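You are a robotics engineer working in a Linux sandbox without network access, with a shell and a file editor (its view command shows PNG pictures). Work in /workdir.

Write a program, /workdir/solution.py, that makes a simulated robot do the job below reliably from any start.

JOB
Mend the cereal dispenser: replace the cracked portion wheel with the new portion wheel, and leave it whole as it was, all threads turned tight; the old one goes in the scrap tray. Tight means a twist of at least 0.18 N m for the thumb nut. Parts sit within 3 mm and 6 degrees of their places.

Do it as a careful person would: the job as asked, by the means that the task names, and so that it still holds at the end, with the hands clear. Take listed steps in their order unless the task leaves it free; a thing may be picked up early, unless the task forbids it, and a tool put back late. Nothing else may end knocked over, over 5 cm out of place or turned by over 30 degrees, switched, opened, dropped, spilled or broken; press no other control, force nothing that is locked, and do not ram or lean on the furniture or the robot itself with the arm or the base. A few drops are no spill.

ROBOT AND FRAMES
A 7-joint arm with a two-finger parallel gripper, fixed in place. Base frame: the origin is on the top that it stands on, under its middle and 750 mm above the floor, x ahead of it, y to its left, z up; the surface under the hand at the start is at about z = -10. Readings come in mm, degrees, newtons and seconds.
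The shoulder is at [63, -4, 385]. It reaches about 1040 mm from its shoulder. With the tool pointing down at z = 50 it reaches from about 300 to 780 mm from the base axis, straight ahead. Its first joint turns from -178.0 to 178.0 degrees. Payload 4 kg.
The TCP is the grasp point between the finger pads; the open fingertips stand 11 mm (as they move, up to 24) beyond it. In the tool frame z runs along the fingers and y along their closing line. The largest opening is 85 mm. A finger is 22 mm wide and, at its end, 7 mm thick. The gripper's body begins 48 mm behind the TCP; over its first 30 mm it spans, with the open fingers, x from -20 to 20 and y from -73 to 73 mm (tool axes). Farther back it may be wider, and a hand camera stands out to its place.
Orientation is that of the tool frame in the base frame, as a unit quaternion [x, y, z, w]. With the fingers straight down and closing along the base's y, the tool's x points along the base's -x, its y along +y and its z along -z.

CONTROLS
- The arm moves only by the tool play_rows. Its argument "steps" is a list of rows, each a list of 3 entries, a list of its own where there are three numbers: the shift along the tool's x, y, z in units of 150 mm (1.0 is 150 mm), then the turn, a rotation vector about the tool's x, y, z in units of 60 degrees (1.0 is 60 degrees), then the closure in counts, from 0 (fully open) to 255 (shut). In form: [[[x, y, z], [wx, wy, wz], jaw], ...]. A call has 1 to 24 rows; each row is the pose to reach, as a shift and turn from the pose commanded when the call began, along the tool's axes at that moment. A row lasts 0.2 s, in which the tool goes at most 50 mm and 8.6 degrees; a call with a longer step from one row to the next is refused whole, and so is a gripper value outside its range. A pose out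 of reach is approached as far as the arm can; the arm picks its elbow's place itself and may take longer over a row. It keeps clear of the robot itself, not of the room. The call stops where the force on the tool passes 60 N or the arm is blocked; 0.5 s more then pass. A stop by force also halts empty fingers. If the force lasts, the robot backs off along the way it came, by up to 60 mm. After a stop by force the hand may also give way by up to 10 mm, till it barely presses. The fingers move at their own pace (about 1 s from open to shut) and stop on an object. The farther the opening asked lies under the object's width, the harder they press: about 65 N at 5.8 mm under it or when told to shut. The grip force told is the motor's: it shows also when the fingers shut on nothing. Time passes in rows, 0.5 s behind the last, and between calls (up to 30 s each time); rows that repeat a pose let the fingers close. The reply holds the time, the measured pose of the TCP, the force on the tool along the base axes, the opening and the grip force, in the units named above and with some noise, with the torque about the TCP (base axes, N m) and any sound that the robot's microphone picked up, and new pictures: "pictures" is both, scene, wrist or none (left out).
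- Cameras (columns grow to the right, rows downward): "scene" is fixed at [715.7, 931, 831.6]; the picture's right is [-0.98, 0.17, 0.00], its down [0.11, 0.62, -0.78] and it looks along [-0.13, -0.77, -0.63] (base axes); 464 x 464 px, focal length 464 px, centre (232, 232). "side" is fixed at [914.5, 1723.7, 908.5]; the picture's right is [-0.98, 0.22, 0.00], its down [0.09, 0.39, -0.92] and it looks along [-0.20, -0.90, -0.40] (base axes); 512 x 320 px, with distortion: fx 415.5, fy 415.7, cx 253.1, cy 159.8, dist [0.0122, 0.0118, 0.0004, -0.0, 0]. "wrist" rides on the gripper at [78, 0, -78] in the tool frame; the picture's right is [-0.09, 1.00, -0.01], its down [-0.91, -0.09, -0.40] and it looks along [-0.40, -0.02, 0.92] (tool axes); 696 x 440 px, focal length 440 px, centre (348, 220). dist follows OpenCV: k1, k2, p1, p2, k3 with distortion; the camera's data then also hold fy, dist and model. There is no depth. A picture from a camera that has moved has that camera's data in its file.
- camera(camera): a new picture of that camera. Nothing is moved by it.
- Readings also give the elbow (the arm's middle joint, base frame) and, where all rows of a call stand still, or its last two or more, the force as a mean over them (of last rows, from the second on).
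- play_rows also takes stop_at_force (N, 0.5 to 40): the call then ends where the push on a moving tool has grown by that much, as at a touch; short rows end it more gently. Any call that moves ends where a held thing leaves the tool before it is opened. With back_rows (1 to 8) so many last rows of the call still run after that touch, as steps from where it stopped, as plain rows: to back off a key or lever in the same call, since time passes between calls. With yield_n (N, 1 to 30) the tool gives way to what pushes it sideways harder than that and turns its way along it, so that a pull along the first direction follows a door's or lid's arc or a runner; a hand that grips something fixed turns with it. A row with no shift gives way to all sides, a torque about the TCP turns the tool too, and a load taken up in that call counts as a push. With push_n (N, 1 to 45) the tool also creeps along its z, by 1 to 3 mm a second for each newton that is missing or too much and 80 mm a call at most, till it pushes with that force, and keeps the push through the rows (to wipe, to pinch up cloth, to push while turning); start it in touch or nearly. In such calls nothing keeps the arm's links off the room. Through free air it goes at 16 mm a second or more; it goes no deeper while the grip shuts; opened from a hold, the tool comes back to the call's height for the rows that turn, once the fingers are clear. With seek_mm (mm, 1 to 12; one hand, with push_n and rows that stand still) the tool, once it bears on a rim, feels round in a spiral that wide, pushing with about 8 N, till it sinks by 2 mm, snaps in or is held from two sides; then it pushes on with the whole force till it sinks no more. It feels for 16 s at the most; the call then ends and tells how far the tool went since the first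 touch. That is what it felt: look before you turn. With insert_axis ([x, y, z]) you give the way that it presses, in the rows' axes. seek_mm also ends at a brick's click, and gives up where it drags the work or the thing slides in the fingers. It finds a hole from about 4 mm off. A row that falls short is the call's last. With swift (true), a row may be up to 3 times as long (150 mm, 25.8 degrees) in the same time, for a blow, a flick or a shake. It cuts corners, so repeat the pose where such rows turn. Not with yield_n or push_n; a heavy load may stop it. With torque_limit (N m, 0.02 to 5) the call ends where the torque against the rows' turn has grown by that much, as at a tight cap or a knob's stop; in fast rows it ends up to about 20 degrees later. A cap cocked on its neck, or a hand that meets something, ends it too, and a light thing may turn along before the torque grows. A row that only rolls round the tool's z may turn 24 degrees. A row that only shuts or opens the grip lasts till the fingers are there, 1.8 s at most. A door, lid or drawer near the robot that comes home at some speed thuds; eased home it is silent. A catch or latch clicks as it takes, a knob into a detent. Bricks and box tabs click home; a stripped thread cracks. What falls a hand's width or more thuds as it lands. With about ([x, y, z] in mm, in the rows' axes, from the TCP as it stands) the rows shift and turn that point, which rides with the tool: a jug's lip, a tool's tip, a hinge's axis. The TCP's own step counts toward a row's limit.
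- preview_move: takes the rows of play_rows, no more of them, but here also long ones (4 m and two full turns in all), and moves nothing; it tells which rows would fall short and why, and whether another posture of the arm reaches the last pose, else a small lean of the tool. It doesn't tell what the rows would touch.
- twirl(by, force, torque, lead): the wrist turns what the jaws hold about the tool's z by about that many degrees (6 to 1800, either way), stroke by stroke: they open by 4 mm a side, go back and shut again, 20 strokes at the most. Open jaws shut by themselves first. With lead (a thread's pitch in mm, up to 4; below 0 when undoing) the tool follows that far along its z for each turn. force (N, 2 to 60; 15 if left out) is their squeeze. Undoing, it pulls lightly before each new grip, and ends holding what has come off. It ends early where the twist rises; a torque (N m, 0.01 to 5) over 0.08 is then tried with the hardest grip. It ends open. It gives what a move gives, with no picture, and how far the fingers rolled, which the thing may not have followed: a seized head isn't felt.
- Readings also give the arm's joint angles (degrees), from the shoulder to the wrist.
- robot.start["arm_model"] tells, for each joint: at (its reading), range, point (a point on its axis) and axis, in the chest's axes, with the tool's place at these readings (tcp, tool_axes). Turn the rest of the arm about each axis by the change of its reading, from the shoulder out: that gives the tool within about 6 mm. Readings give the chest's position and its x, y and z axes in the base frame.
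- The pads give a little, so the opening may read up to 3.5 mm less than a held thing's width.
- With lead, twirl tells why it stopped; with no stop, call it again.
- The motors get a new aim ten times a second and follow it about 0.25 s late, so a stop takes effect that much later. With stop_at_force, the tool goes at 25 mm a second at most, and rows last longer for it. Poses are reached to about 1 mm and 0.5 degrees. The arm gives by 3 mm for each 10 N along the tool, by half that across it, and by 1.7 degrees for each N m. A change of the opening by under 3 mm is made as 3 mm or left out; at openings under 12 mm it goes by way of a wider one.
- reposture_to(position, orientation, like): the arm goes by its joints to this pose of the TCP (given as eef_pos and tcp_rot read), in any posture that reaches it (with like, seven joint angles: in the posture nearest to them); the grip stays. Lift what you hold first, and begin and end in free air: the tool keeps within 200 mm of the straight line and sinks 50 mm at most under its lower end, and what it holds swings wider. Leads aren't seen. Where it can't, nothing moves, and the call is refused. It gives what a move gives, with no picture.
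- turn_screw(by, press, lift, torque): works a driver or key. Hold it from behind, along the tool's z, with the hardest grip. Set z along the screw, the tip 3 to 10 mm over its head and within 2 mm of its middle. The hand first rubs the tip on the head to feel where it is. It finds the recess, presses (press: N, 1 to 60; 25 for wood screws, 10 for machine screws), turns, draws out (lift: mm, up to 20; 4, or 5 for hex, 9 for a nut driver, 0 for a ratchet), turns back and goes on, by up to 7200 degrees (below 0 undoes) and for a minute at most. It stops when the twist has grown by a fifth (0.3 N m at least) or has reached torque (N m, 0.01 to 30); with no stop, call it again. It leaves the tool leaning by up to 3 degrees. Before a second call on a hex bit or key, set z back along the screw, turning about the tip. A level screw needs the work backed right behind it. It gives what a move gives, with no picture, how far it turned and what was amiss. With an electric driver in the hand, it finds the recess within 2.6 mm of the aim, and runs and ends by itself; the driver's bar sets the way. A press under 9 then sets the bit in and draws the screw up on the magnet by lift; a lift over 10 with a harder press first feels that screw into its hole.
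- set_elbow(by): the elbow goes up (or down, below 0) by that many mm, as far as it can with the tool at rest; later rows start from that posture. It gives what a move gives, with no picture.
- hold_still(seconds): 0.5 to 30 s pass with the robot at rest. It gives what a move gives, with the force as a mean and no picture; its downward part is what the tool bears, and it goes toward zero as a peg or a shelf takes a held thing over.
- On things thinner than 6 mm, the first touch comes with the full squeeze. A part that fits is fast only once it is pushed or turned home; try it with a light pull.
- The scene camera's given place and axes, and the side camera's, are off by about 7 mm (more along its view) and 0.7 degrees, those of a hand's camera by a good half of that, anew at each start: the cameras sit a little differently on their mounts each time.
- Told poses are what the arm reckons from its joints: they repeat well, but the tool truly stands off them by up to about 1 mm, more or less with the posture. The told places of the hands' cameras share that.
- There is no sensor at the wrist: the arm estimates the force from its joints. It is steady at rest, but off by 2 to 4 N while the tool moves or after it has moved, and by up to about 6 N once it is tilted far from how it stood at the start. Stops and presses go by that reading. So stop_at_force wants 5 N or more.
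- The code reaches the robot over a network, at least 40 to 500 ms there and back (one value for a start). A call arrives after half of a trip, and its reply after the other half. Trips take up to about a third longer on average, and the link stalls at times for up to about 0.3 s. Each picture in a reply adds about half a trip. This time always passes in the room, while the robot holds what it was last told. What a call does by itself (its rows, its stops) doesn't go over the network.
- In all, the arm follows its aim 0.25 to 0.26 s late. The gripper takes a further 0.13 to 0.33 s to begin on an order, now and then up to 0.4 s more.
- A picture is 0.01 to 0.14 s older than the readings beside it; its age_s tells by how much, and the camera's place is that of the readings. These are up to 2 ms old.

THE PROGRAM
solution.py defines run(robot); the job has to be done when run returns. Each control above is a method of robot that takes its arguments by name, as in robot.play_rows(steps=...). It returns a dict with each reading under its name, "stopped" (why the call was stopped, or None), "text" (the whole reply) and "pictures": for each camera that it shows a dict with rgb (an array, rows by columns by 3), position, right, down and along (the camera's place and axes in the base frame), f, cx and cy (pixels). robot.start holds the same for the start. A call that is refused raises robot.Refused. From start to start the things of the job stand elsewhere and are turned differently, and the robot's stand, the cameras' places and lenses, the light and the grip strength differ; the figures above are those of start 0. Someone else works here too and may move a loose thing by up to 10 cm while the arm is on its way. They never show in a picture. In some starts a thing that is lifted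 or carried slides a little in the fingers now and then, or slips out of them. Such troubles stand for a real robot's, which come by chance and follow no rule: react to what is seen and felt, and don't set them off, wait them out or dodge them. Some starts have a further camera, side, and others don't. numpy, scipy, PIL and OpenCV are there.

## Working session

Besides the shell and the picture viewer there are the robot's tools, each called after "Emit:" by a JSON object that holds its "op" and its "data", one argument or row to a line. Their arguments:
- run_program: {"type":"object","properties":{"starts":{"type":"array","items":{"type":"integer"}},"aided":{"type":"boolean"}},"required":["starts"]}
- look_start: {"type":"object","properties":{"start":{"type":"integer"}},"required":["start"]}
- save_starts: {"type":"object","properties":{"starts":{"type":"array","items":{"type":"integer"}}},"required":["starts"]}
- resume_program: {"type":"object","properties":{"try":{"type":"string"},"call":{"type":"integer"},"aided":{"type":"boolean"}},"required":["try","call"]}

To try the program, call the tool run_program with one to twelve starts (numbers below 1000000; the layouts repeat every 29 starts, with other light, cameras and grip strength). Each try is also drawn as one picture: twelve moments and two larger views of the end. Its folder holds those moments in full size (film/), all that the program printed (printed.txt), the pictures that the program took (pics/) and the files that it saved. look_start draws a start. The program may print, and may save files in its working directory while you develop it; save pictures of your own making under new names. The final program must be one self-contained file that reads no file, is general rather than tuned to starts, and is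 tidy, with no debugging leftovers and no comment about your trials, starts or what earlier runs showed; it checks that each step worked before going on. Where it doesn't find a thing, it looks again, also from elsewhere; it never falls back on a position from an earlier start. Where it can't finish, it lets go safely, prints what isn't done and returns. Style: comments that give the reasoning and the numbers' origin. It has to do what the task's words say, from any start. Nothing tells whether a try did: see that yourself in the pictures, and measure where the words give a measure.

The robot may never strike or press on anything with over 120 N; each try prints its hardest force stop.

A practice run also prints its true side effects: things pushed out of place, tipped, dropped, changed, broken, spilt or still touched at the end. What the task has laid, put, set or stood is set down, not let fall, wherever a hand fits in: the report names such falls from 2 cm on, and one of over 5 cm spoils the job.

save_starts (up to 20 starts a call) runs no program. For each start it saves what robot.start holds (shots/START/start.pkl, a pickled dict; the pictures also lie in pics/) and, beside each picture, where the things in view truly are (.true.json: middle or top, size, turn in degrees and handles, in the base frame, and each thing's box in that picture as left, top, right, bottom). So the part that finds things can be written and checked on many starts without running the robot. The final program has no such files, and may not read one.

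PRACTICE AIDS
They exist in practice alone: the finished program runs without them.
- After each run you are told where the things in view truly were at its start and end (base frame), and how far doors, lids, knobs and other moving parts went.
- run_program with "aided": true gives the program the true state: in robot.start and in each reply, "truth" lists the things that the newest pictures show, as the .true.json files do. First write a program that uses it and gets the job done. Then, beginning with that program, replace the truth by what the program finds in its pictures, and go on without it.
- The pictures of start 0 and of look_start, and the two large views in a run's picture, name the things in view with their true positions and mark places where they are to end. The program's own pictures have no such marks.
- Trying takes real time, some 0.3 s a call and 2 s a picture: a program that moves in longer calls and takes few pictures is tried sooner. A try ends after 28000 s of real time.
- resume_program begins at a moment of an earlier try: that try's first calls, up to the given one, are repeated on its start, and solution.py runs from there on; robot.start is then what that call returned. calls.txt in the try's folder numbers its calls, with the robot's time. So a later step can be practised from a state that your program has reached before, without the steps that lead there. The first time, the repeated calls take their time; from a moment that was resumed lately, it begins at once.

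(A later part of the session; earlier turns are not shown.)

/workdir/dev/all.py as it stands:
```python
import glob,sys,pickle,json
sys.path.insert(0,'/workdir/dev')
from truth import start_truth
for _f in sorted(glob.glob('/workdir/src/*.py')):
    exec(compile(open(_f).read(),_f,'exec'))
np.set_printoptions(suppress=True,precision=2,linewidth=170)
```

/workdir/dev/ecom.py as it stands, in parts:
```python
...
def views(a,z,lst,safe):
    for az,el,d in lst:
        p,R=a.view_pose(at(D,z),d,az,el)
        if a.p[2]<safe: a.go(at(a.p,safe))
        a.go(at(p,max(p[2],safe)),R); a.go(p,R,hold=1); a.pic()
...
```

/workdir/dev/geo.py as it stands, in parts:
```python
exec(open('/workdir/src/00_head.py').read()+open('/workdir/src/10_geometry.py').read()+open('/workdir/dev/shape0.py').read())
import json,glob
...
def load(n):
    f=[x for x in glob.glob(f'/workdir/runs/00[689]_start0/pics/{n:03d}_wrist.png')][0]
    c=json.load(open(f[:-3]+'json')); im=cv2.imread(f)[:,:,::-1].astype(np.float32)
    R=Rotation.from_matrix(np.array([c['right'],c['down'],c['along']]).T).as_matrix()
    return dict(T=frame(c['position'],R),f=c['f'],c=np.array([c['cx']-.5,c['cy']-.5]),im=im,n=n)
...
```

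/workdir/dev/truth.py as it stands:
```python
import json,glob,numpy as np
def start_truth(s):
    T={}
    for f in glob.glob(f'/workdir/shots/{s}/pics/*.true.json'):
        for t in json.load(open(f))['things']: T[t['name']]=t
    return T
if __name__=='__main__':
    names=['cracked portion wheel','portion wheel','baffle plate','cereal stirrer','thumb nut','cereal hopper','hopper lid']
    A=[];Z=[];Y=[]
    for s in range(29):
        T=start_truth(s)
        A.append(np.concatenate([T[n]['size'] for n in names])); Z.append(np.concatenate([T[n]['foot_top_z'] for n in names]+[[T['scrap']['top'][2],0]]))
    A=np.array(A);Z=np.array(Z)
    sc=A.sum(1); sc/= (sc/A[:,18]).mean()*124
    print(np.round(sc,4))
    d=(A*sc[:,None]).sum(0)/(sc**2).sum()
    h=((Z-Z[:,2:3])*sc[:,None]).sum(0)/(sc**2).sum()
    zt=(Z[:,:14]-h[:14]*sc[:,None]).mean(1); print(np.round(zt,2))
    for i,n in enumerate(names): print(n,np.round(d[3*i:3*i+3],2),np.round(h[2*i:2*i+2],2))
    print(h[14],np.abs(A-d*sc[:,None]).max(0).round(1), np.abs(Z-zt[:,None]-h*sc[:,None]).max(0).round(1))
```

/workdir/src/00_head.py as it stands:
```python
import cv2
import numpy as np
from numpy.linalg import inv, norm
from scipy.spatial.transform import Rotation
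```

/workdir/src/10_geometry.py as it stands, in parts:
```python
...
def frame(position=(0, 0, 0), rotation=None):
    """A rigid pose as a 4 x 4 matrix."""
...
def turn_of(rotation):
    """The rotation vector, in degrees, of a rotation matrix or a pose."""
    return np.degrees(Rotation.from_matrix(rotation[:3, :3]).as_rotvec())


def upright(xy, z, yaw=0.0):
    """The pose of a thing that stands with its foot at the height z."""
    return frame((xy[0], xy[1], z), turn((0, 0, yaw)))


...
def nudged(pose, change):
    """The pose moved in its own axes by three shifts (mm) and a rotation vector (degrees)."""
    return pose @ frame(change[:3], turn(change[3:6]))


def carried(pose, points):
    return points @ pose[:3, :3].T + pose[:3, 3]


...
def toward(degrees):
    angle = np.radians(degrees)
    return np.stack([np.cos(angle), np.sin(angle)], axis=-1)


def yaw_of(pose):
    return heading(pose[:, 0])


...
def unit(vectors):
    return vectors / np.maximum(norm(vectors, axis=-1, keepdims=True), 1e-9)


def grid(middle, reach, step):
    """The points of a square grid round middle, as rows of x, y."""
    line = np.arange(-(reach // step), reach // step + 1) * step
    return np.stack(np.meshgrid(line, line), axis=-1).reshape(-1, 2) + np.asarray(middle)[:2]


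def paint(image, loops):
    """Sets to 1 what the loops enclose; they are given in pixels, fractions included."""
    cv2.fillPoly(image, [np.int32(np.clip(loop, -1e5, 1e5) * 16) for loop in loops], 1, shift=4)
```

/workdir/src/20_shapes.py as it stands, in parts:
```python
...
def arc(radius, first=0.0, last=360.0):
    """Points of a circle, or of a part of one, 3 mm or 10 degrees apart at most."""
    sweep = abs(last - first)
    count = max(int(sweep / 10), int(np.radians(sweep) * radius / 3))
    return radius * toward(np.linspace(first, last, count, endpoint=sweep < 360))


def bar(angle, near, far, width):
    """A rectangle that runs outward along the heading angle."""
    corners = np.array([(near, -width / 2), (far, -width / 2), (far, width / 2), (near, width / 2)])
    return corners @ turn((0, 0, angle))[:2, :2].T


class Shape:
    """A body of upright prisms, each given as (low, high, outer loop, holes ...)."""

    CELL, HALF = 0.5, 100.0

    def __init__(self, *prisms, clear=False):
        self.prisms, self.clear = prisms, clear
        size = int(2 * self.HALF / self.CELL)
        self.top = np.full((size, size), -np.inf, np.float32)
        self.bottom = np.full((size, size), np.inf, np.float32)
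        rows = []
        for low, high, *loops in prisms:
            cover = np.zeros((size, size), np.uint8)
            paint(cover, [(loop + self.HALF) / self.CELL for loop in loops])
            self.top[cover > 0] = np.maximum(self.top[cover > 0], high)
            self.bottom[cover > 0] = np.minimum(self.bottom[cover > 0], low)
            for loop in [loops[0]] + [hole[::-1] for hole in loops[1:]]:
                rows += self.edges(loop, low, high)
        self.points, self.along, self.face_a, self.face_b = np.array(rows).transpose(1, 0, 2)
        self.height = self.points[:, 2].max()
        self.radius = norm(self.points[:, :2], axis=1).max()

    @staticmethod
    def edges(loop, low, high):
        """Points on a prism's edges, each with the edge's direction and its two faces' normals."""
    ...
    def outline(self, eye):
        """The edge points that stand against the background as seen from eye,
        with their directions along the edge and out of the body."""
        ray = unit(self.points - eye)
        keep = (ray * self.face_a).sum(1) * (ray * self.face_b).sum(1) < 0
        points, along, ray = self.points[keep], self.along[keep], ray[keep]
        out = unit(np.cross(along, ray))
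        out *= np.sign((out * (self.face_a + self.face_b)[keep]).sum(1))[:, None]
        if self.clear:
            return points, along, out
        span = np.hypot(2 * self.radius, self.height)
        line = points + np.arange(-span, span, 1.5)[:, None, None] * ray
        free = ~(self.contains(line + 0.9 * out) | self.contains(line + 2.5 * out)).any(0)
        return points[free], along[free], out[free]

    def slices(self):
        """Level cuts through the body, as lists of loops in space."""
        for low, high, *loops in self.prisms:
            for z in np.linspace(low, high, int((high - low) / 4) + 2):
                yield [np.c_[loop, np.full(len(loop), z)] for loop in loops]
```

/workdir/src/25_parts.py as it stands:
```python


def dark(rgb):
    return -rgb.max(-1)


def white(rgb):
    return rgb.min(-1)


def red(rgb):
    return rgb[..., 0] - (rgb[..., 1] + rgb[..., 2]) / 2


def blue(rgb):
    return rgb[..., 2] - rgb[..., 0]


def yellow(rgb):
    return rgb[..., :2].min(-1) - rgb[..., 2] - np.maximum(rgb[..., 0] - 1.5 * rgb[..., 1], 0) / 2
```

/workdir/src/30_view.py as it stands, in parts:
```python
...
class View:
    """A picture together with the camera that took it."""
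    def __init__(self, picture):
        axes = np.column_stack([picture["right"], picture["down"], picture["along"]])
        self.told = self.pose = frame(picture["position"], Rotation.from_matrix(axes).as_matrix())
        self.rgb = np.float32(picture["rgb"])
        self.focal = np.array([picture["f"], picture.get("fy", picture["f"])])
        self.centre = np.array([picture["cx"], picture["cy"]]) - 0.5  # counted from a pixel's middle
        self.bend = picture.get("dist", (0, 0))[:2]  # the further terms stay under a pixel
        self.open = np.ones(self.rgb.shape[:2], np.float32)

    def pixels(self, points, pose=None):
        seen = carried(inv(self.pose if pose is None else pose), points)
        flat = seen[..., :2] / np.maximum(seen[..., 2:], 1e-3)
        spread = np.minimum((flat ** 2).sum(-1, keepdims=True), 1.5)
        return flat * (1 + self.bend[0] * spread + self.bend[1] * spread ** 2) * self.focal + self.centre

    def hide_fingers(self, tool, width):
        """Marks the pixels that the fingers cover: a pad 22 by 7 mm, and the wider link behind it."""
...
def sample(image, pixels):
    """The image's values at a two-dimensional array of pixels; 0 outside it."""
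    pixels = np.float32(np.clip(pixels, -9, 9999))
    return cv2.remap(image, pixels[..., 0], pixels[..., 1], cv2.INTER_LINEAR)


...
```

View /workdir/v/m.png

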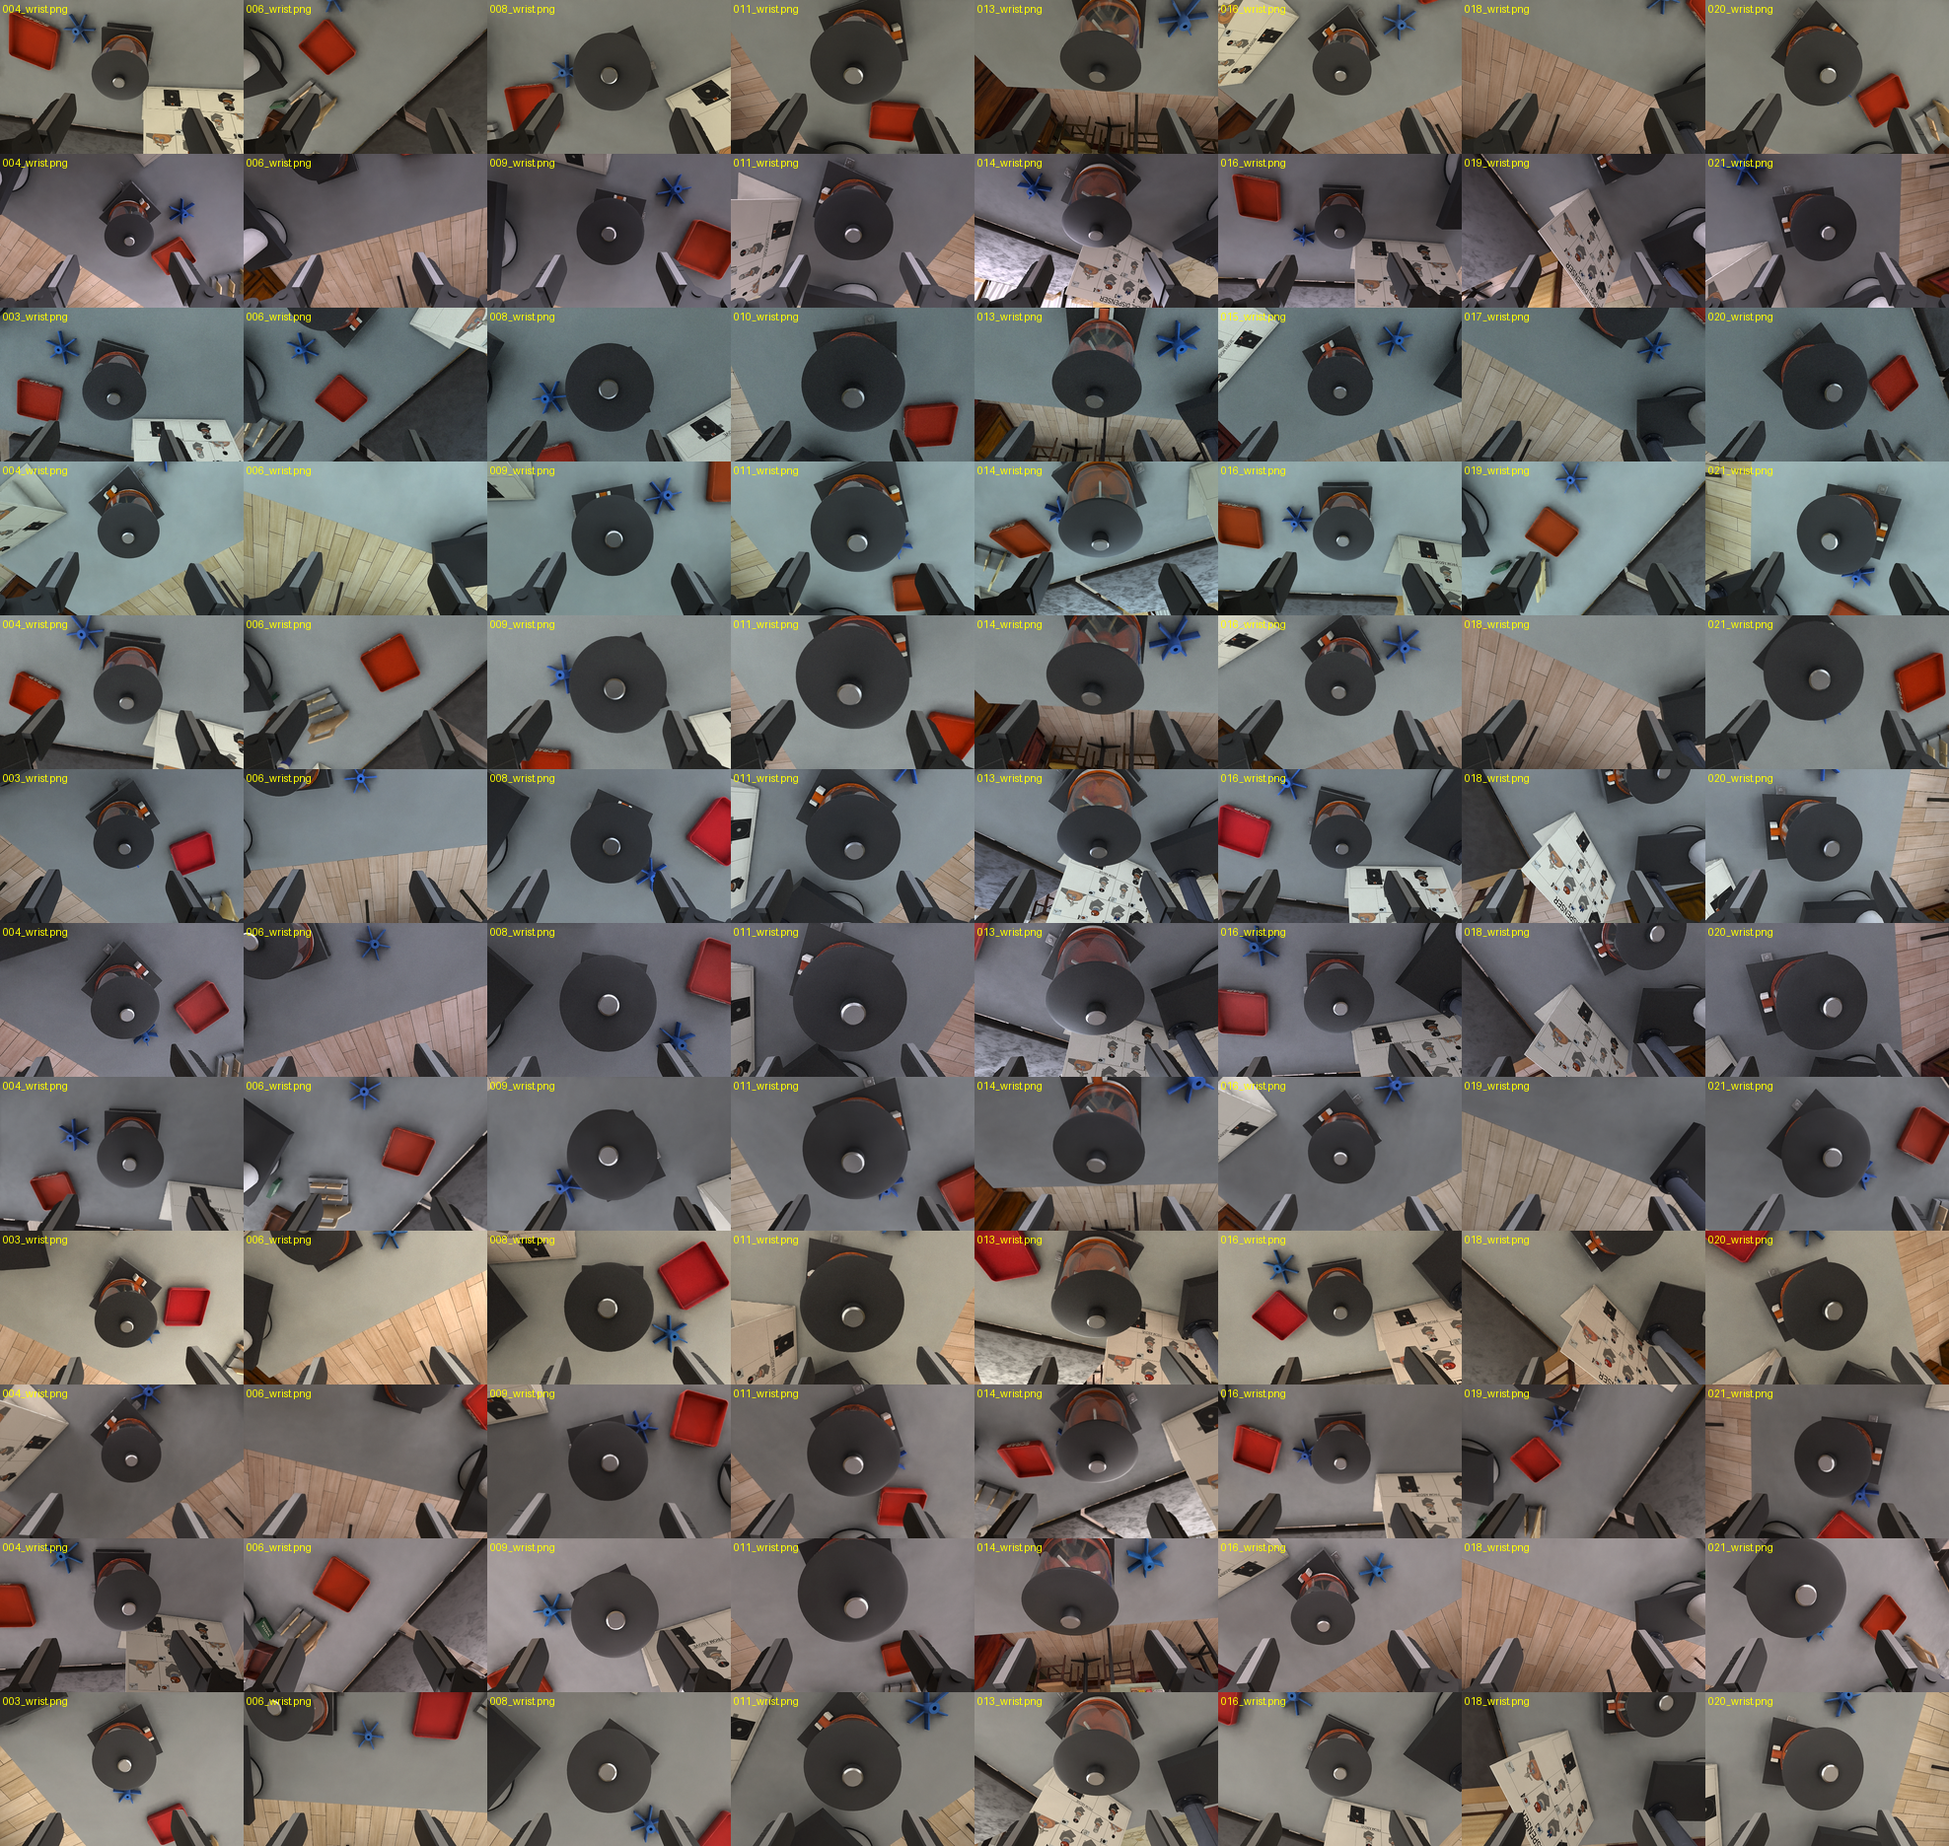

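```bash
cd /workdir && cat >> src/25_parts.py <<'E'


@dataclass(eq=False)
class Part:
    """One thing of the job. Lengths are nominal; the dispenser's own scale multiplies them."""

    name: str
    shape: Shape
    colour: callable  # what is higher on the part than around it
    period: float = 0  # the turn after which it looks the same; 0 if it is round
    seat: float = 0  # height of its foot over the table when it is in its place
    entry: float = 0  # how far over the seat it first meets the dispenser
    width: float = 0  # where it is gripped
    depth: float = 0  # how far the fingertips go down beside it
    pose: np.ndarray = None


def lobed(radius, depth, lobes):
    angles = np.arange(0, 360, 5)
    return (radius + depth * np.cos(np.radians(lobes * angles)))[:, None] * toward(angles)


def make_parts():
    """The parts in the order in which they come off, then the new wheel and the tray.

    The measures were taken from close pictures of them.
    """
    wheel = Shape((0, 52, arc(12)), *[(1, 24, bar(angle, 10, 54, 5)) for angle in range(0, 360, 60)], mark=4.6)
    window = np.r_[arc(55, 30, 150), arc(19, 150, 30)]
    baffle = Shape((0, 4, arc(67), window), (0, 4, bar(90, 60, 84, 16)), (0, 10, arc(59), arc(55)),
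                   (0, 20, arc(19)), mark=13)
    stirrer = Shape((0, 20, arc(12)), *[(3, 8, bar(angle, 10, 44, 4)) for angle in (0, 120, 240)], mark=4.6)
    rims = Shape(*[(z, z, arc(64), arc(60)) for z in (0, 110)], clear=True)
    return [
        Part("lid", Shape((8, 12, arc(66)), (12, 34, arc(13)), mark=12.5), dark, 0, 222, 8, 26, 14),
        Part("hopper", rims, dark, 0, 120, 59, 4, 25),
        Part("thumb nut", Shape((0, 16, lobed(16, 0.6, 8))), dark, 45, 162.3, 11, 32, 13),
        Part("stirrer", stirrer, white, 120, 142, 31, 24, 10),
        Part("baffle plate", baffle, red, 360, 116, 57, 38, 12),
        Part("cracked wheel", wheel, yellow, 60, 90, 83, 24, 18),
        Part("new wheel", wheel, blue, 60, 90, 83, 24, 18),
    ]
E
python - <<'E'
import re
p='/workdir/src/20_shapes.py'; s=open(p).read()
s=s.replace('''    """A body of upright prisms, each given as (low, high, outer loop, holes ...)."""''','''    """A body of upright prisms, each given as (low, high, outer loop, holes ...).

    mark is the radius of a bore or a cap in the middle of its top. A clear body hides nothing.
    """''')
s=s.replace("def __init__(self, *prisms, clear=False):","def __init__(self, *prisms, mark=0.0, clear=False):")
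s=s.replace('''        self.radius = norm(self.points[:, :2], axis=1).max()
''','''        self.radius = norm(self.points[:, :2], axis=1).max()
        inward = -np.c_[arc(1), np.zeros(36)][:36 if mark else 0]
        self.mark = np.array([(0, 0, self.height) - mark * inward, np.cross(inward, (0, 0, 1)), inward])
''')
s=s.replace('''        return points[free], along[free], out[free]''','''        return np.hstack([[points[free], along[free], out[free]], self.mark])''')
open(p,'w').write(s)
p='/workdir/src/00_head.py'; s=open(p).read()
open(p,'w').write("from dataclasses import dataclass\n\n"+s)
E
cat > src/35_eye.py <<'E'


def robust_solution(misses, start, tolerance):
    """The unknowns that bring the misses (pixels) nearest to 0, ignoring those far over tolerance.

    The unknowns are counted in their expected spreads round 0. Neighbouring edge
    points err together, so each counts as if it were good to only 2 pixels.
    """
    unknowns, steps = np.array(start, float), np.eye(len(start))
    for _ in range(6):
        miss = misses(unknowns)
        slopes = np.array([misses(unknowns + 1e-3 * step) - miss for step in steps]) / 1e-3
        weighted = slopes / (1 + (miss / tolerance) ** 2) ** 2 / 2 ** 2
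        unknowns -= np.linalg.solve(weighted @ slopes.T + steps, weighted @ miss + unknowns)
    return unknowns


class Match:
    """A part's outline in a view, and the strongest edge within reach pixels of each of its points."""

    def __init__(self, view, part, pose, scale, reach):
        def project(points):
            return view.pixels(carried(pose, scale * points))
        points, along, out = part.shape.outline(carried(inv(pose), view.pose[:3, 3]) / scale)
        pixels = project(points)
        tangent = unit(project(points + 0.3 * along) - pixels)
        normal = tangent[:, ::-1] * (1, -1)
        normal *= np.sign((normal * (project(points + 0.3 * out) - pixels)).sum(1))[:, None]
        offsets = np.arange(-reach - 1, reach + 1.1, 0.5)
        line = pixels[:, None] + offsets[:, None] * normal[:, None]
        image = view.channel(part.colour)
        profile = sum(sample(image, line + aside * tangent[:, None]) for aside in (-2, 0, 2)) / 3
        free = sample(view.open, line) > 0.99
        fall = (profile[:, :-2] - profile[:, 2:]) * (free[:, :-2] & free[:, 2:])
        rows, peak = np.arange(len(fall)), fall[:, 1:-1].argmax(1) + 1
        before, top, after = (fall[rows, peak + i] for i in (-1, 0, 1))
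        offset = offsets[peak + 1] + 0.25 * (before - after) / np.minimum(before - 2 * top + after, -1e-6)
        visible = free[:, np.abs(offsets) <= 2].all(1)
        found = visible & (top > 1.5) & (top >= before) & (top >= after) & (before * after > 0)
        self.view, self.points, self.normal = view, points[found], normal[found]
        self.pixels = (pixels + offset[:, None] * normal)[found]
        self.visible = visible.mean()
        self.support = (found & (np.abs(offset) < 1.6)).sum() / max(visible.sum(), 30)

    def misses(self, pose, scale, camera=None):
        pixels = self.view.pixels(carried(pose, scale * self.points), camera)
        return ((pixels - self.pixels) * self.normal).sum(1)


class Eye:
    """Finds the parts in the hand camera's pictures."""

    # How far a first guess may be off: mm along and degrees about the part's axes.
    STANDING, ROUGH, LOOSE = np.array([(8, 8, 0.2, 0.1, 0.1, 8), (15, 15, 15, 0, 0, 8), (5, 5, 5, 6, 6, 8)])
    # Edges of the background support an outline to about 0.3; those of the part itself to 0.7 or more.
    SURE = 0.55

    def __init__(self):
        self.scale, self.table = 0.98, -5.0  # the middles of their ranges, until they are measured
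        self.fault = np.eye(4)  # the camera's true place, counted from the one told

    def fit(self, view, part, pose, slack, reaches=(14, 7, 3, 3)):
        """Draws a pose onto the edges in the view. Gives it with the share of the outline that fits."""
        top = frame((0, 0, part.shape.height * self.scale))
        slack = np.r_[slack[:5], slack[5] if part.period else 0]

        def posed(unknowns):
            return nudged(pose @ top, unknowns * slack) @ inv(top)
        unknowns = np.zeros(6)
        for reach in reaches:
            match = Match(view, part, posed(unknowns), self.scale, reach)
            unknowns = robust_solution(lambda u: match.misses(posed(u), self.scale), unknowns, reach / 2)
        match = Match(view, part, posed(unknowns), self.scale, 6)
        return posed(unknowns), match.support * min(match.visible / 0.3, 1)

    def candidates(self, view, part, middle, z, reach):
        """Upright poses round middle at which the part's colour fills its shape best."""
        shape, eye, cell = part.shape, view.pose[:3, 3], 2.0
        level = z + shape.height * self.scale * (1 if shape.clear else 0.3)
        margin = 2 * int(shape.radius + shape.height * (not shape.clear) + 12) // 2
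        margin += margin % 2
        cells = grid(middle, reach + margin, cell)
        cells = cells.reshape(2 * [round(np.sqrt(len(cells)))] + [2])
        image = view.level(view.channel(part.colour), cells, level)
        seen = view.level(view.open, cells, level) > 0.99
        if not seen.any():
            return []
        image[~seen] = np.median(image[seen])
        yaws = np.arange(0, max(part.period, 1), 7.5)
        scores = []
        for yaw in yaws:
            inside = np.zeros((margin + 1, margin + 1), np.uint8)
            for loops in shape.slices():
                loops = [carried(upright(middle, z, yaw), self.scale * loop) - eye for loop in loops]
                cast = [eye[:2] + loop[:, :2] * (level - eye[2]) / loop[:, 2:] for loop in loops]
                if not shape.clear or loops[0][0, 2] + eye[2] > level - 1:
                    paint(inside, [(loop - middle[:2] + margin) / cell for loop in cast])
            around = cv2.dilate(inside, np.ones((3, 3), np.uint8), iterations=1 if shape.clear else 4) - inside
            scores.append(cv2.filter2D(image, -1, np.float32(inside / inside.sum() - around / around.sum())))
        best, turned = np.max(scores, axis=0), yaws[np.argmax(scores, axis=0)]
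        best[(norm(cells - middle[:2], axis=-1) > reach) | (best < cv2.dilate(best, np.ones((15, 15))))] = 0
        peaks = [np.unravel_index(i, best.shape) for i in np.argsort(-best, axis=None)[:3]]
        return [upright(cells[i], z, turned[i]) for i in peaks if best[i] > max(3, 0.4 * best.max())]

    def find(self, view, part, middle, z, reach, slack=STANDING):
        """The part's pose if it stands within reach of middle with its foot near z, else None."""
        best, most = None, self.SURE
        for pose in self.candidates(view, part, np.asarray(middle), z, reach):
            pose, support = self.fit(view, part, pose, slack)
            if support > most:
                best, most = pose, support
        self.last = most
        return best

    def calibrate(self, sightings):
        """Measures the camera's fault, the table's height and the dispenser's scale.

        They are what makes seated parts, seen from several sides, come out at the same place.
        sightings holds (part, view, pose found in it); the parts' poses are set as well.
        """
        parts = list(dict.fromkeys(part for part, _, _ in sightings))
        firsts = {part: pose for part, _, pose in sightings}

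        def unpack(unknowns):
            # The spreads of the fault follow the task's figures for a hand camera.
            fault = nudged(np.eye(4), unknowns[:6] * (3, 3, 6, 0.4, 0.4, 0.4))
            table, scale = -5 + 6 * unknowns[6], 0.98 + 0.04 * unknowns[7]
            poses = {part: upright(firsts[part][:2, 3] + 30 * own[:2], table + scale * part.seat,
                                   yaw_of(firsts[part]) + 10 * own[2] * bool(part.period))
                     for part, own in zip(parts, unknowns[8:].reshape(-1, 3))}
            return fault, table, scale, poses

        def misses(unknowns):
            fault, _, scale, poses = unpack(unknowns)
            return np.concatenate([match.misses(poses[part], scale, match.view.told @ fault)
                                   for part, match in matches])
        unknowns = np.zeros(8 + 3 * len(parts))
        matches = [(part, Match(view, part, pose, self.scale, 3)) for part, view, pose in sightings]
        for tolerance in (40, 8, 2):
            unknowns = robust_solution(misses, unknowns, tolerance)
        for reach in (4, 2, 0):
            self.fault, self.table, self.scale, poses = unpack(unknowns)
            for part, view, _ in sightings:
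                part.pose, view.pose = poses[part], view.told @ self.fault
            if reach:
                matches = [(part, Match(view, part, part.pose, self.scale, reach)) for part, view, _ in sightings]
                unknowns = robust_solution(misses, unknowns, reach / 2)
        return np.median([Match(view, part, part.pose, self.scale, 6).support for part, view, _ in sightings])
E
python - <<'E'
p='/workdir/src/30_view.py'; s=open(p).read()
s=s.replace('''        self.open = np.ones(self.rgb.shape[:2], np.float32)
''','''        self.open = np.ones(self.rgb.shape[:2], np.float32)
        self.channels = {}

    def channel(self, colour):
        if colour not in self.channels:
            self.channels[colour] = cv2.GaussianBlur(colour(self.rgb), (0, 0), 0.9)
        return self.channels[colour]
''')
open(p,'w').write(s)
E
cat >> dev/all.py <<'E'
class Log:
    """calls of a run; .views[i] for camera calls"""
    def __init__(s,d):
        s.d=glob.glob(f'/workdir/runs/{d}')[0]; s.log=pickle.load(open(s.d+'/log.pkl','rb'))
        s.start=int(s.d.split('start')[-1].split('_')[0])
        files=sorted([f for f in glob.glob(s.d+'/pics/*_wrist.png')],key=lambda f:int(f.split('/')[-1].split('_')[0]))
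        s.idx=[i for i,(n,kw,r) in enumerate(s.log) if 'wrist' in r['pictures']]
        s.files=dict(zip(s.idx[::-1],files[::-1]))
    def state(s,i):
        while 'eef_pos' not in s.log[i][2]: i-=1
        r=s.log[i][2]; return frame(r['eef_pos'],Rotation.from_quat(r['tcp_rot']).as_matrix()),r['width']
    def truth(s,i): return {t['name']:t for t in s.log[i][2].get('truth',[])}
    def view(s,i,fault=np.eye(4)):
        v=View(dict(s.log[i][2]['pictures']['wrist'],rgb=cv2.imread(s.files[i])[:,:,::-1])); v.tool,w=s.state(i)
        v.pose=v.told@fault; v.hide_fingers(v.tool,w); v.n=i; return v
def overlay(v,ms=(),text='',sc=1,gain=4):
    im=np.ascontiguousarray(255*np.clip(v.rgb[:,:,::-1]/255,0,1)**.75); im[v.open<1]=im[v.open<1]*(1,.7,1)
    im=cv2.resize(im.astype(np.uint8),None,fx=sc,fy=sc,interpolation=cv2.INTER_AREA if sc<1 else cv2.INTER_CUBIC)
    for part,pose,scale in ms:
        m=Match(v,part,pose,scale,6); r=m.misses(pose,scale); uv=v.pixels(carried(pose,m.points*scale))
        for p,n,e in zip(uv,m.normal,r):
            q=p-n*e*(gain if abs(e)<1.6 else 1)
            cv2.line(im,tuple(np.int32(((p+.5)*sc-.5)*16)),tuple(np.int32(((q+.5)*sc-.5)*16)),(0,255,0) if abs(e)<1.6 else (255,255,0),1,cv2.LINE_AA,4)
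    cv2.putText(im,text,(5,15),0,.5,(0,255,255)); return im
def sheet(ims,cols,name='/workdir/v/m.png'):
    ims=list(ims)
    while len(ims)%cols: ims.append(ims[0]*0)
    cv2.imwrite(name,np.vstack([np.hstack(ims[i:i+cols]) for i in range(0,len(ims),cols)]))
TRUE_S=None
E
python dev/truth.py | head -8
cat > dev/t_cal.py <<'E'
exec(open('/workdir/dev/all.py').read())
import time
def true_sz(s):
    T=start_truth(s%29); names=['cracked portion wheel','baffle plate','cereal stirrer','thumb nut','cereal hopper','hopper lid','portion wheel']
    h=[90,142,116,136,142,162,162.3,178.3,120,230,222,256,0,52]
    return np.polyfit(h,np.concatenate([T[n]['foot_top_z'] for n in names]),1),T
def cal(L):
    (S,Z),T=true_sz(L.start); D=np.array(T['hopper lid']['centre'][:2])
    eye=Eye(); lid=PARTS[0]; sg=[]; sup=[]
    for i in (3,7,9,11,13,17):
        v=L.view(i); p=eye.find(v,lid,D+(20,-20),213,100,Eye.ROUGH); sup.append(eye.last)
        if p is not None: sg.append((lid,v,p))
    q=eye.calibrate(sg)
    return eye,sg,(np.array(sup),round(q,2),lid.pose[:2,3]-D,round(eye.table-Z,1),round(eye.scale-S,4),round(lid.pose[2,3]-Z-222*S,1),eye.fault[:3,3],turn_of(eye.fault))
PARTS=make_parts()
if __name__=='__main__':
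  ims=[]
  for d in sorted(glob.glob('/workdir/runs/015*')):
    L=Log(d.split('/')[-1]); t=time.time(); eye,sg,out=cal(L); print(L.start,*out,round(time.time()-t,1))
    ims.append(overlay(sg[3][1],[(PARTS[0],PARTS[0].pose,eye.scale)],str(L.start),.7))
  sheet(ims,4)
E
python dev/t_cal.py
```

```text
[0.9988 0.9889 1.1009 1.0086 1.0566 0.9957 1.1009 1.0726 1.0806 1.0025
 1.0566 1.0246 1.064  1.064  1.0345 1.0135 1.0726 1.064  0.9852 1.0418
 0.9877 1.0086 1.0628 1.0154 1.0037 1.04   1.0221 1.0228 0.9945]
[-9.62 -2.5  -7.68 -3.59 -4.35 -0.63 -0.89 -5.51 -1.94 -5.4  -2.99 -2.75
 -9.06 -7.06 -5.79 -9.04 -0.01 -1.91 -3.79 -8.93 -4.48 -5.16 -5.89 -9.72
 -5.92 -6.39 -6.56 -2.35 -2.11]
cracked portion wheel [101.52  89.81  49.  ] [ 84.64 133.44]
portion wheel [101.52  89.81  49.  ] [ 0.   48.89]
29 [1.   0.82 0.55 0.97 0.95 0.55] 0.93 [-1.09 -0.17] 1.7 -0.0096 -0.4 [-0.83  1.67  2.23] [-0.18 -0.12 -0.1 ] 0.5
30 [0.96 0.55 0.55 0.55 0.84 0.55] 0.89 [ 0.03 -1.19] -1.2 -0.0034 -1.9 [ 0.25 -3.2  -4.76] [0.2  0.08 0.01] 0.5Traceback (most recent call last):
  File "/workdir/dev/t_cal.py", line 20, in <module>
    ims.append(overlay(sg[3][1],[(PARTS[0],PARTS[0].pose,eye.scale)],str(L.start),.7))
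                       ~~^^^
IndexError: list index out of range
```

View /workdir/v/m.png

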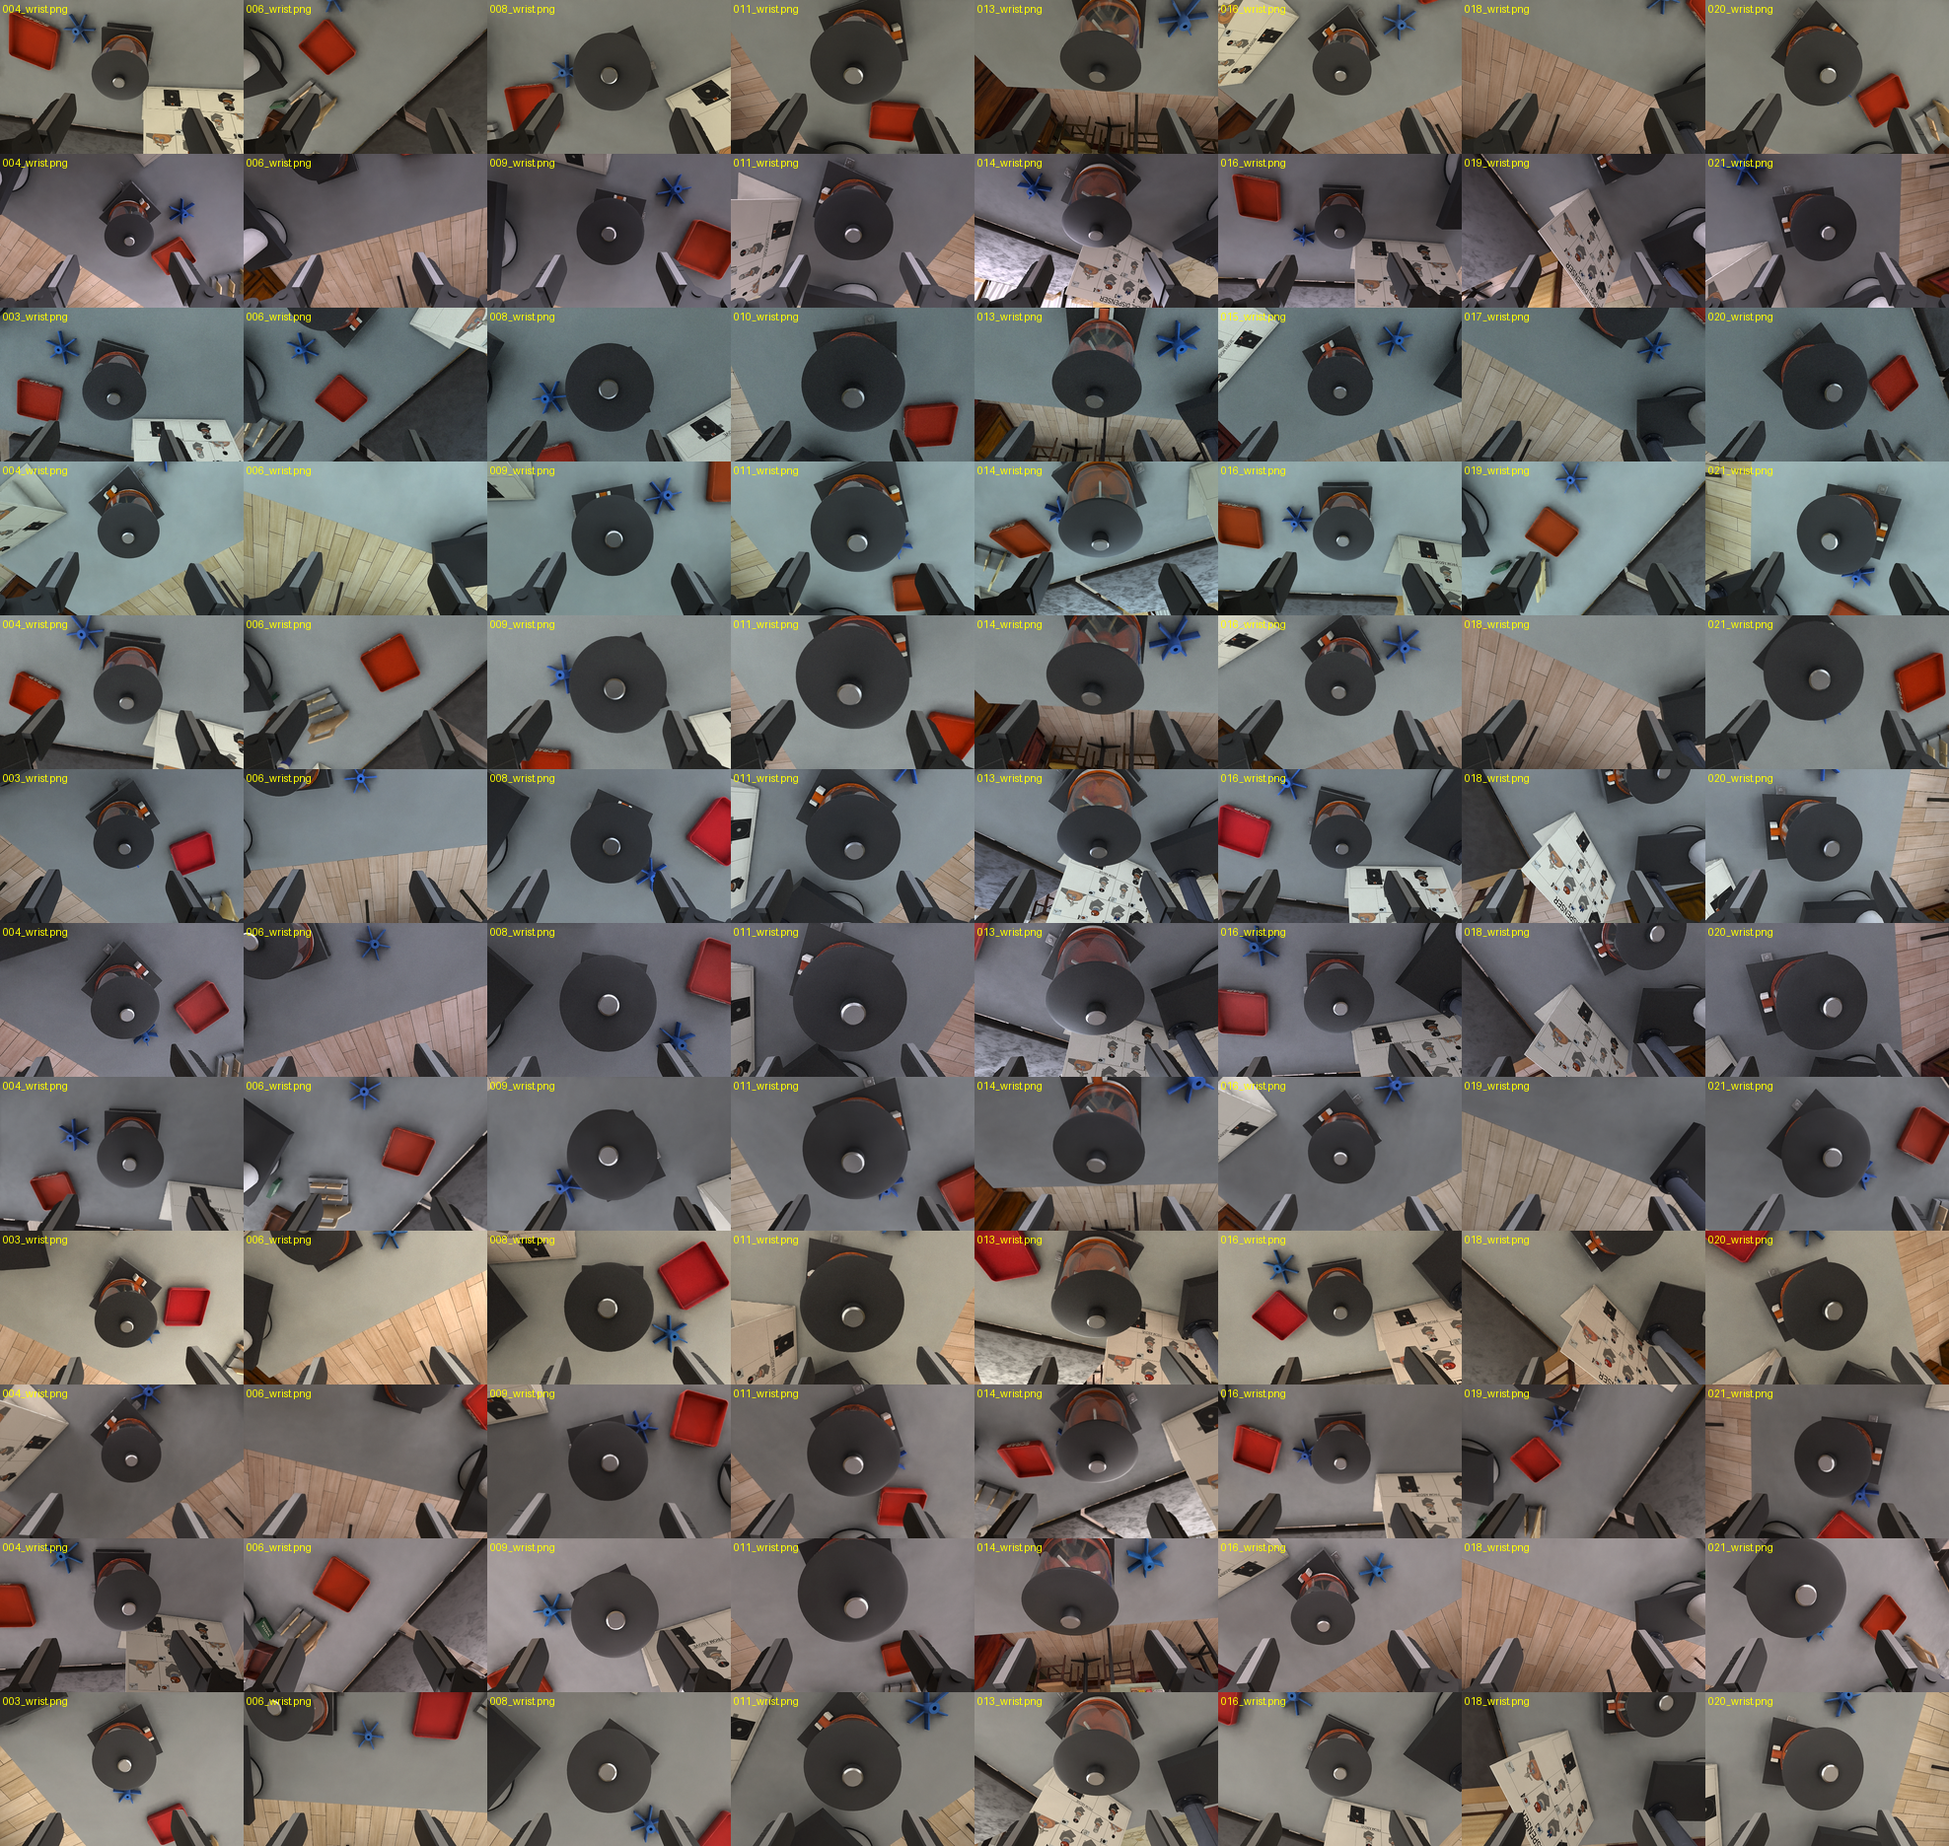

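```bash
cd /workdir && python - <<'E'
p='/workdir/src/35_eye.py'; s=open(p).read()
s=s.replace("def fit(self, view, part, pose, slack, reaches=(14, 7, 3, 3)):","def fit(self, view, part, pose, slack):")
s=s.replace('''        for reach in reaches:
            match = Match(view, part, posed''','''        widest = slack[0] * view.focal[0] / norm((pose @ top - view.pose)[:3, 3])
        for reach in np.rint(np.geomspace(max(widest, 6), 2.6, 5)):
            match = Match(view, part, posed''')
open(p,'w').write(s)
E
sed -i 's/sg\[3\]\[1\]/sg[-2][1]/' dev/t_cal.py; rm v/m.png; python dev/t_cal.py
```

```text
29 [1.   0.82 0.76 0.97 0.95 0.85] 0.85 [-1. -0.] 1.1 -0.0098 -1.1 [-0.15  1.81  2.84] [-0.1  -0.21 -0.24] 0.7
30 [0.96 0.81 0.78 0.92 0.84 0.81] 0.8 [-0.  -0.9] 1.2 -0.0068 -0.4 [-0.43 -2.87 -4.4 ] [ 0.12  0.21 -0.19] 0.6
31 [0.91 0.94 0.74 0.88 0.78 0.74] 0.82 [ 0.65 -0.27] 1.0 -0.0085 -0.9 [-0.43 -3.85 -5.11] [ 0.2  -0.14  0.12] 0.7
32 [0.89 0.79 0.79 0.97 0.98 0.74] 0.82 [-0.81 -0.16] 2.1 -0.0139 -1.0 [-4.74 -1.07 -1.85] [-0.14 -0.24  0.1 ] 0.7
33 [0.99 0.79 0.77 0.95 0.89 0.75] 0.85 [-0.34 -0.5 ] 0.1 -0.007 -1.4 [ 0.86  5.26 -0.92] [-0.69  0.12  0.19] 0.6
34 [0.93 0.83 0.73 0.85 0.88 0.78] 0.84 [-0.97  0.25] -0.1 -0.0033 -0.8 [-2.59  0.69 -1.93] [ 0.18 -0.23  0.09] 0.6
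36 [0.73 0.83 0.64 0.86 0.86 0.72] 0.72 [-0.24  0.29] 0.7 -0.008 -1.1 [ 0.35 -5.4   4.72] [0.07 0.31 0.16] 0.7
42 [0.82 0.77 0.69 0.88 0.77 0.67] 0.77 [-0.06  0.38] 1.3 -0.0086 -0.6 [ 0.51 -0.67 -7.77] [ 0.3  -0.46  0.16] 0.6
45 [0.91 0.82 0.8  0.71 0.9  0.74] 0.76 [ 0.2  -0.41] 0.9 -0.0075 -0.7 [ 0.34 -0.89 -4.01] [-0.4   0.04 -0.2 ] 0.7
50 [0.79 0.7  0.61 0.84 0.68 0.66] 0.62 [ 1.1 -0.5] 0.6 -0.0086 -1.3 [-0.4  -1.52  2.36] [ 0.03 -0.22  0.05] 0.6
51 [0.85 0.89 0.77 0.9  0.9  0.77] 0.84 [ 0.32 -0.03] 0.3 -0.0081 -1.5 [-0.99 -2.01  2.58] [ 0.1  -0.    0.03] 0.7
56 [0.7  0.75 0.68 0.86 0.76 0.71] 0.73 [ 0.4  -0.85] 1.5 -0.0078 -0.3 [ 0.96 -2.18 -8.37] [ 0.22 -0.06 -0.1 ] 0.7
```

```bash
cd /workdir && sed -i 's/(8, 12, arc(66))/(8.4, 11.6, arc(65.6))/' src/25_parts.py && cat > dev/t0.py <<'E'
exec(open('/workdir/dev/all.py').read())
d0=pickle.load(open('/workdir/shots/0/start.pkl','rb'))
MOUNT=inv(frame(d0['eef_pos'],Rotation.from_quat(d0['tcp_rot']).as_matrix()))@View(d0['pictures']['wrist']).told
PARTS=make_parts(); lid,hop,nut,sti,baf,old,new=PARTS
eye=Eye()
def load(n,w=85):
    f=glob.glob(f'/workdir/runs/00[689]_start0/pics/{n:03d}_wrist.png')[0]
    v=View(dict(json.load(open(f[:-3]+'json')),rgb=cv2.imread(f)[:,:,::-1])); v.tool=v.told@inv(MOUNT); v.pose=v.told@eye.fault
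    v.hide_fingers(v.tool,w); v.n=n; return v
D=np.array([555,144.])
sg=[]
for part,ns in((lid,(3,7,11,14,18)),(baf,(68,72,77,80))):
    for n in ns:
        v=load(n); p=eye.find(v,part,D,-5+part.seat*.98,60,Eye.ROUGH)
        if p is not None: sg.append((part,v,p))
print(len(sg),eye.calibrate(sg),eye.scale,eye.table,eye.fault[:3,3],baf.pose[:2,3],yaw_of(baf.pose))
if __name__=='__main__':
  ims=[]
  for part,n,w,z in((lid,35,60,0),(hop,62,40,0),(hop,40,60,120),(nut,117,60,0),(nut,85,55,162.3),(sti,142,50,0),(sti,122,60,142),(baf,167,60,0),(baf,146,50,116),(old,171,60,90),(old,192,50,4),(new,210,60,0)):
    v=load(n,w); p=eye.find(v,part,v.tool[:2,3],eye.table+z*eye.scale,120)
    print(part.name,n,eye.last,p is not None and (p[:3,3],yaw_of(p)))
    ims.append(overlay(v,[(part,p,eye.scale)] if p is not None else [],str(n),.95))
  sheet(ims,3)
E
python dev/t0.py
```

```text
9 0.6455696202531646 0.9424389541718158 -10.716686944001404 [ 1.59 -1.95  9.79] [553.82 143.57] -142.66762657629766
lid 35 0.8034682080924855 (array([620.  , 379.44, -10.27]), -1.3228949762266273e-05)
hopper 62 0.55 False
hopper 40 0.55 False
thumb nut 117 0.7 (array([ 449.96, -163.4 ,  -10.76]), 38.32744991903309)
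thumb nut 85 0.55 False
stirrer 142 0.7828571428571428 (array([599.36, -50.23, -10.7 ]), 97.25817439075931)
stirrer 122 0.727810650887574 (array([554.75, 144.2 , 123.09]), 97.36960856263264)
baffle plate 167 0.7439024390243902 (array([477.64, -51.23, -10.59]), -143.32867579860763)
baffle plate 146 0.6657303370786517 (array([553.14, 143.03,  98.68]), -142.42496178406063)
cracked wheel 171 0.8398692810457516 (array([553.31, 144.24,  74.01]), 37.90323998897808)
cracked wheel 192 0.9385474860335196 (array([309.84, -68.66,  -6.89]), 38.00421240756998)
new wheel 210 0.713091922005571 (array([402.41,  81.4 , -10.78]), 41.032672586305566)
```

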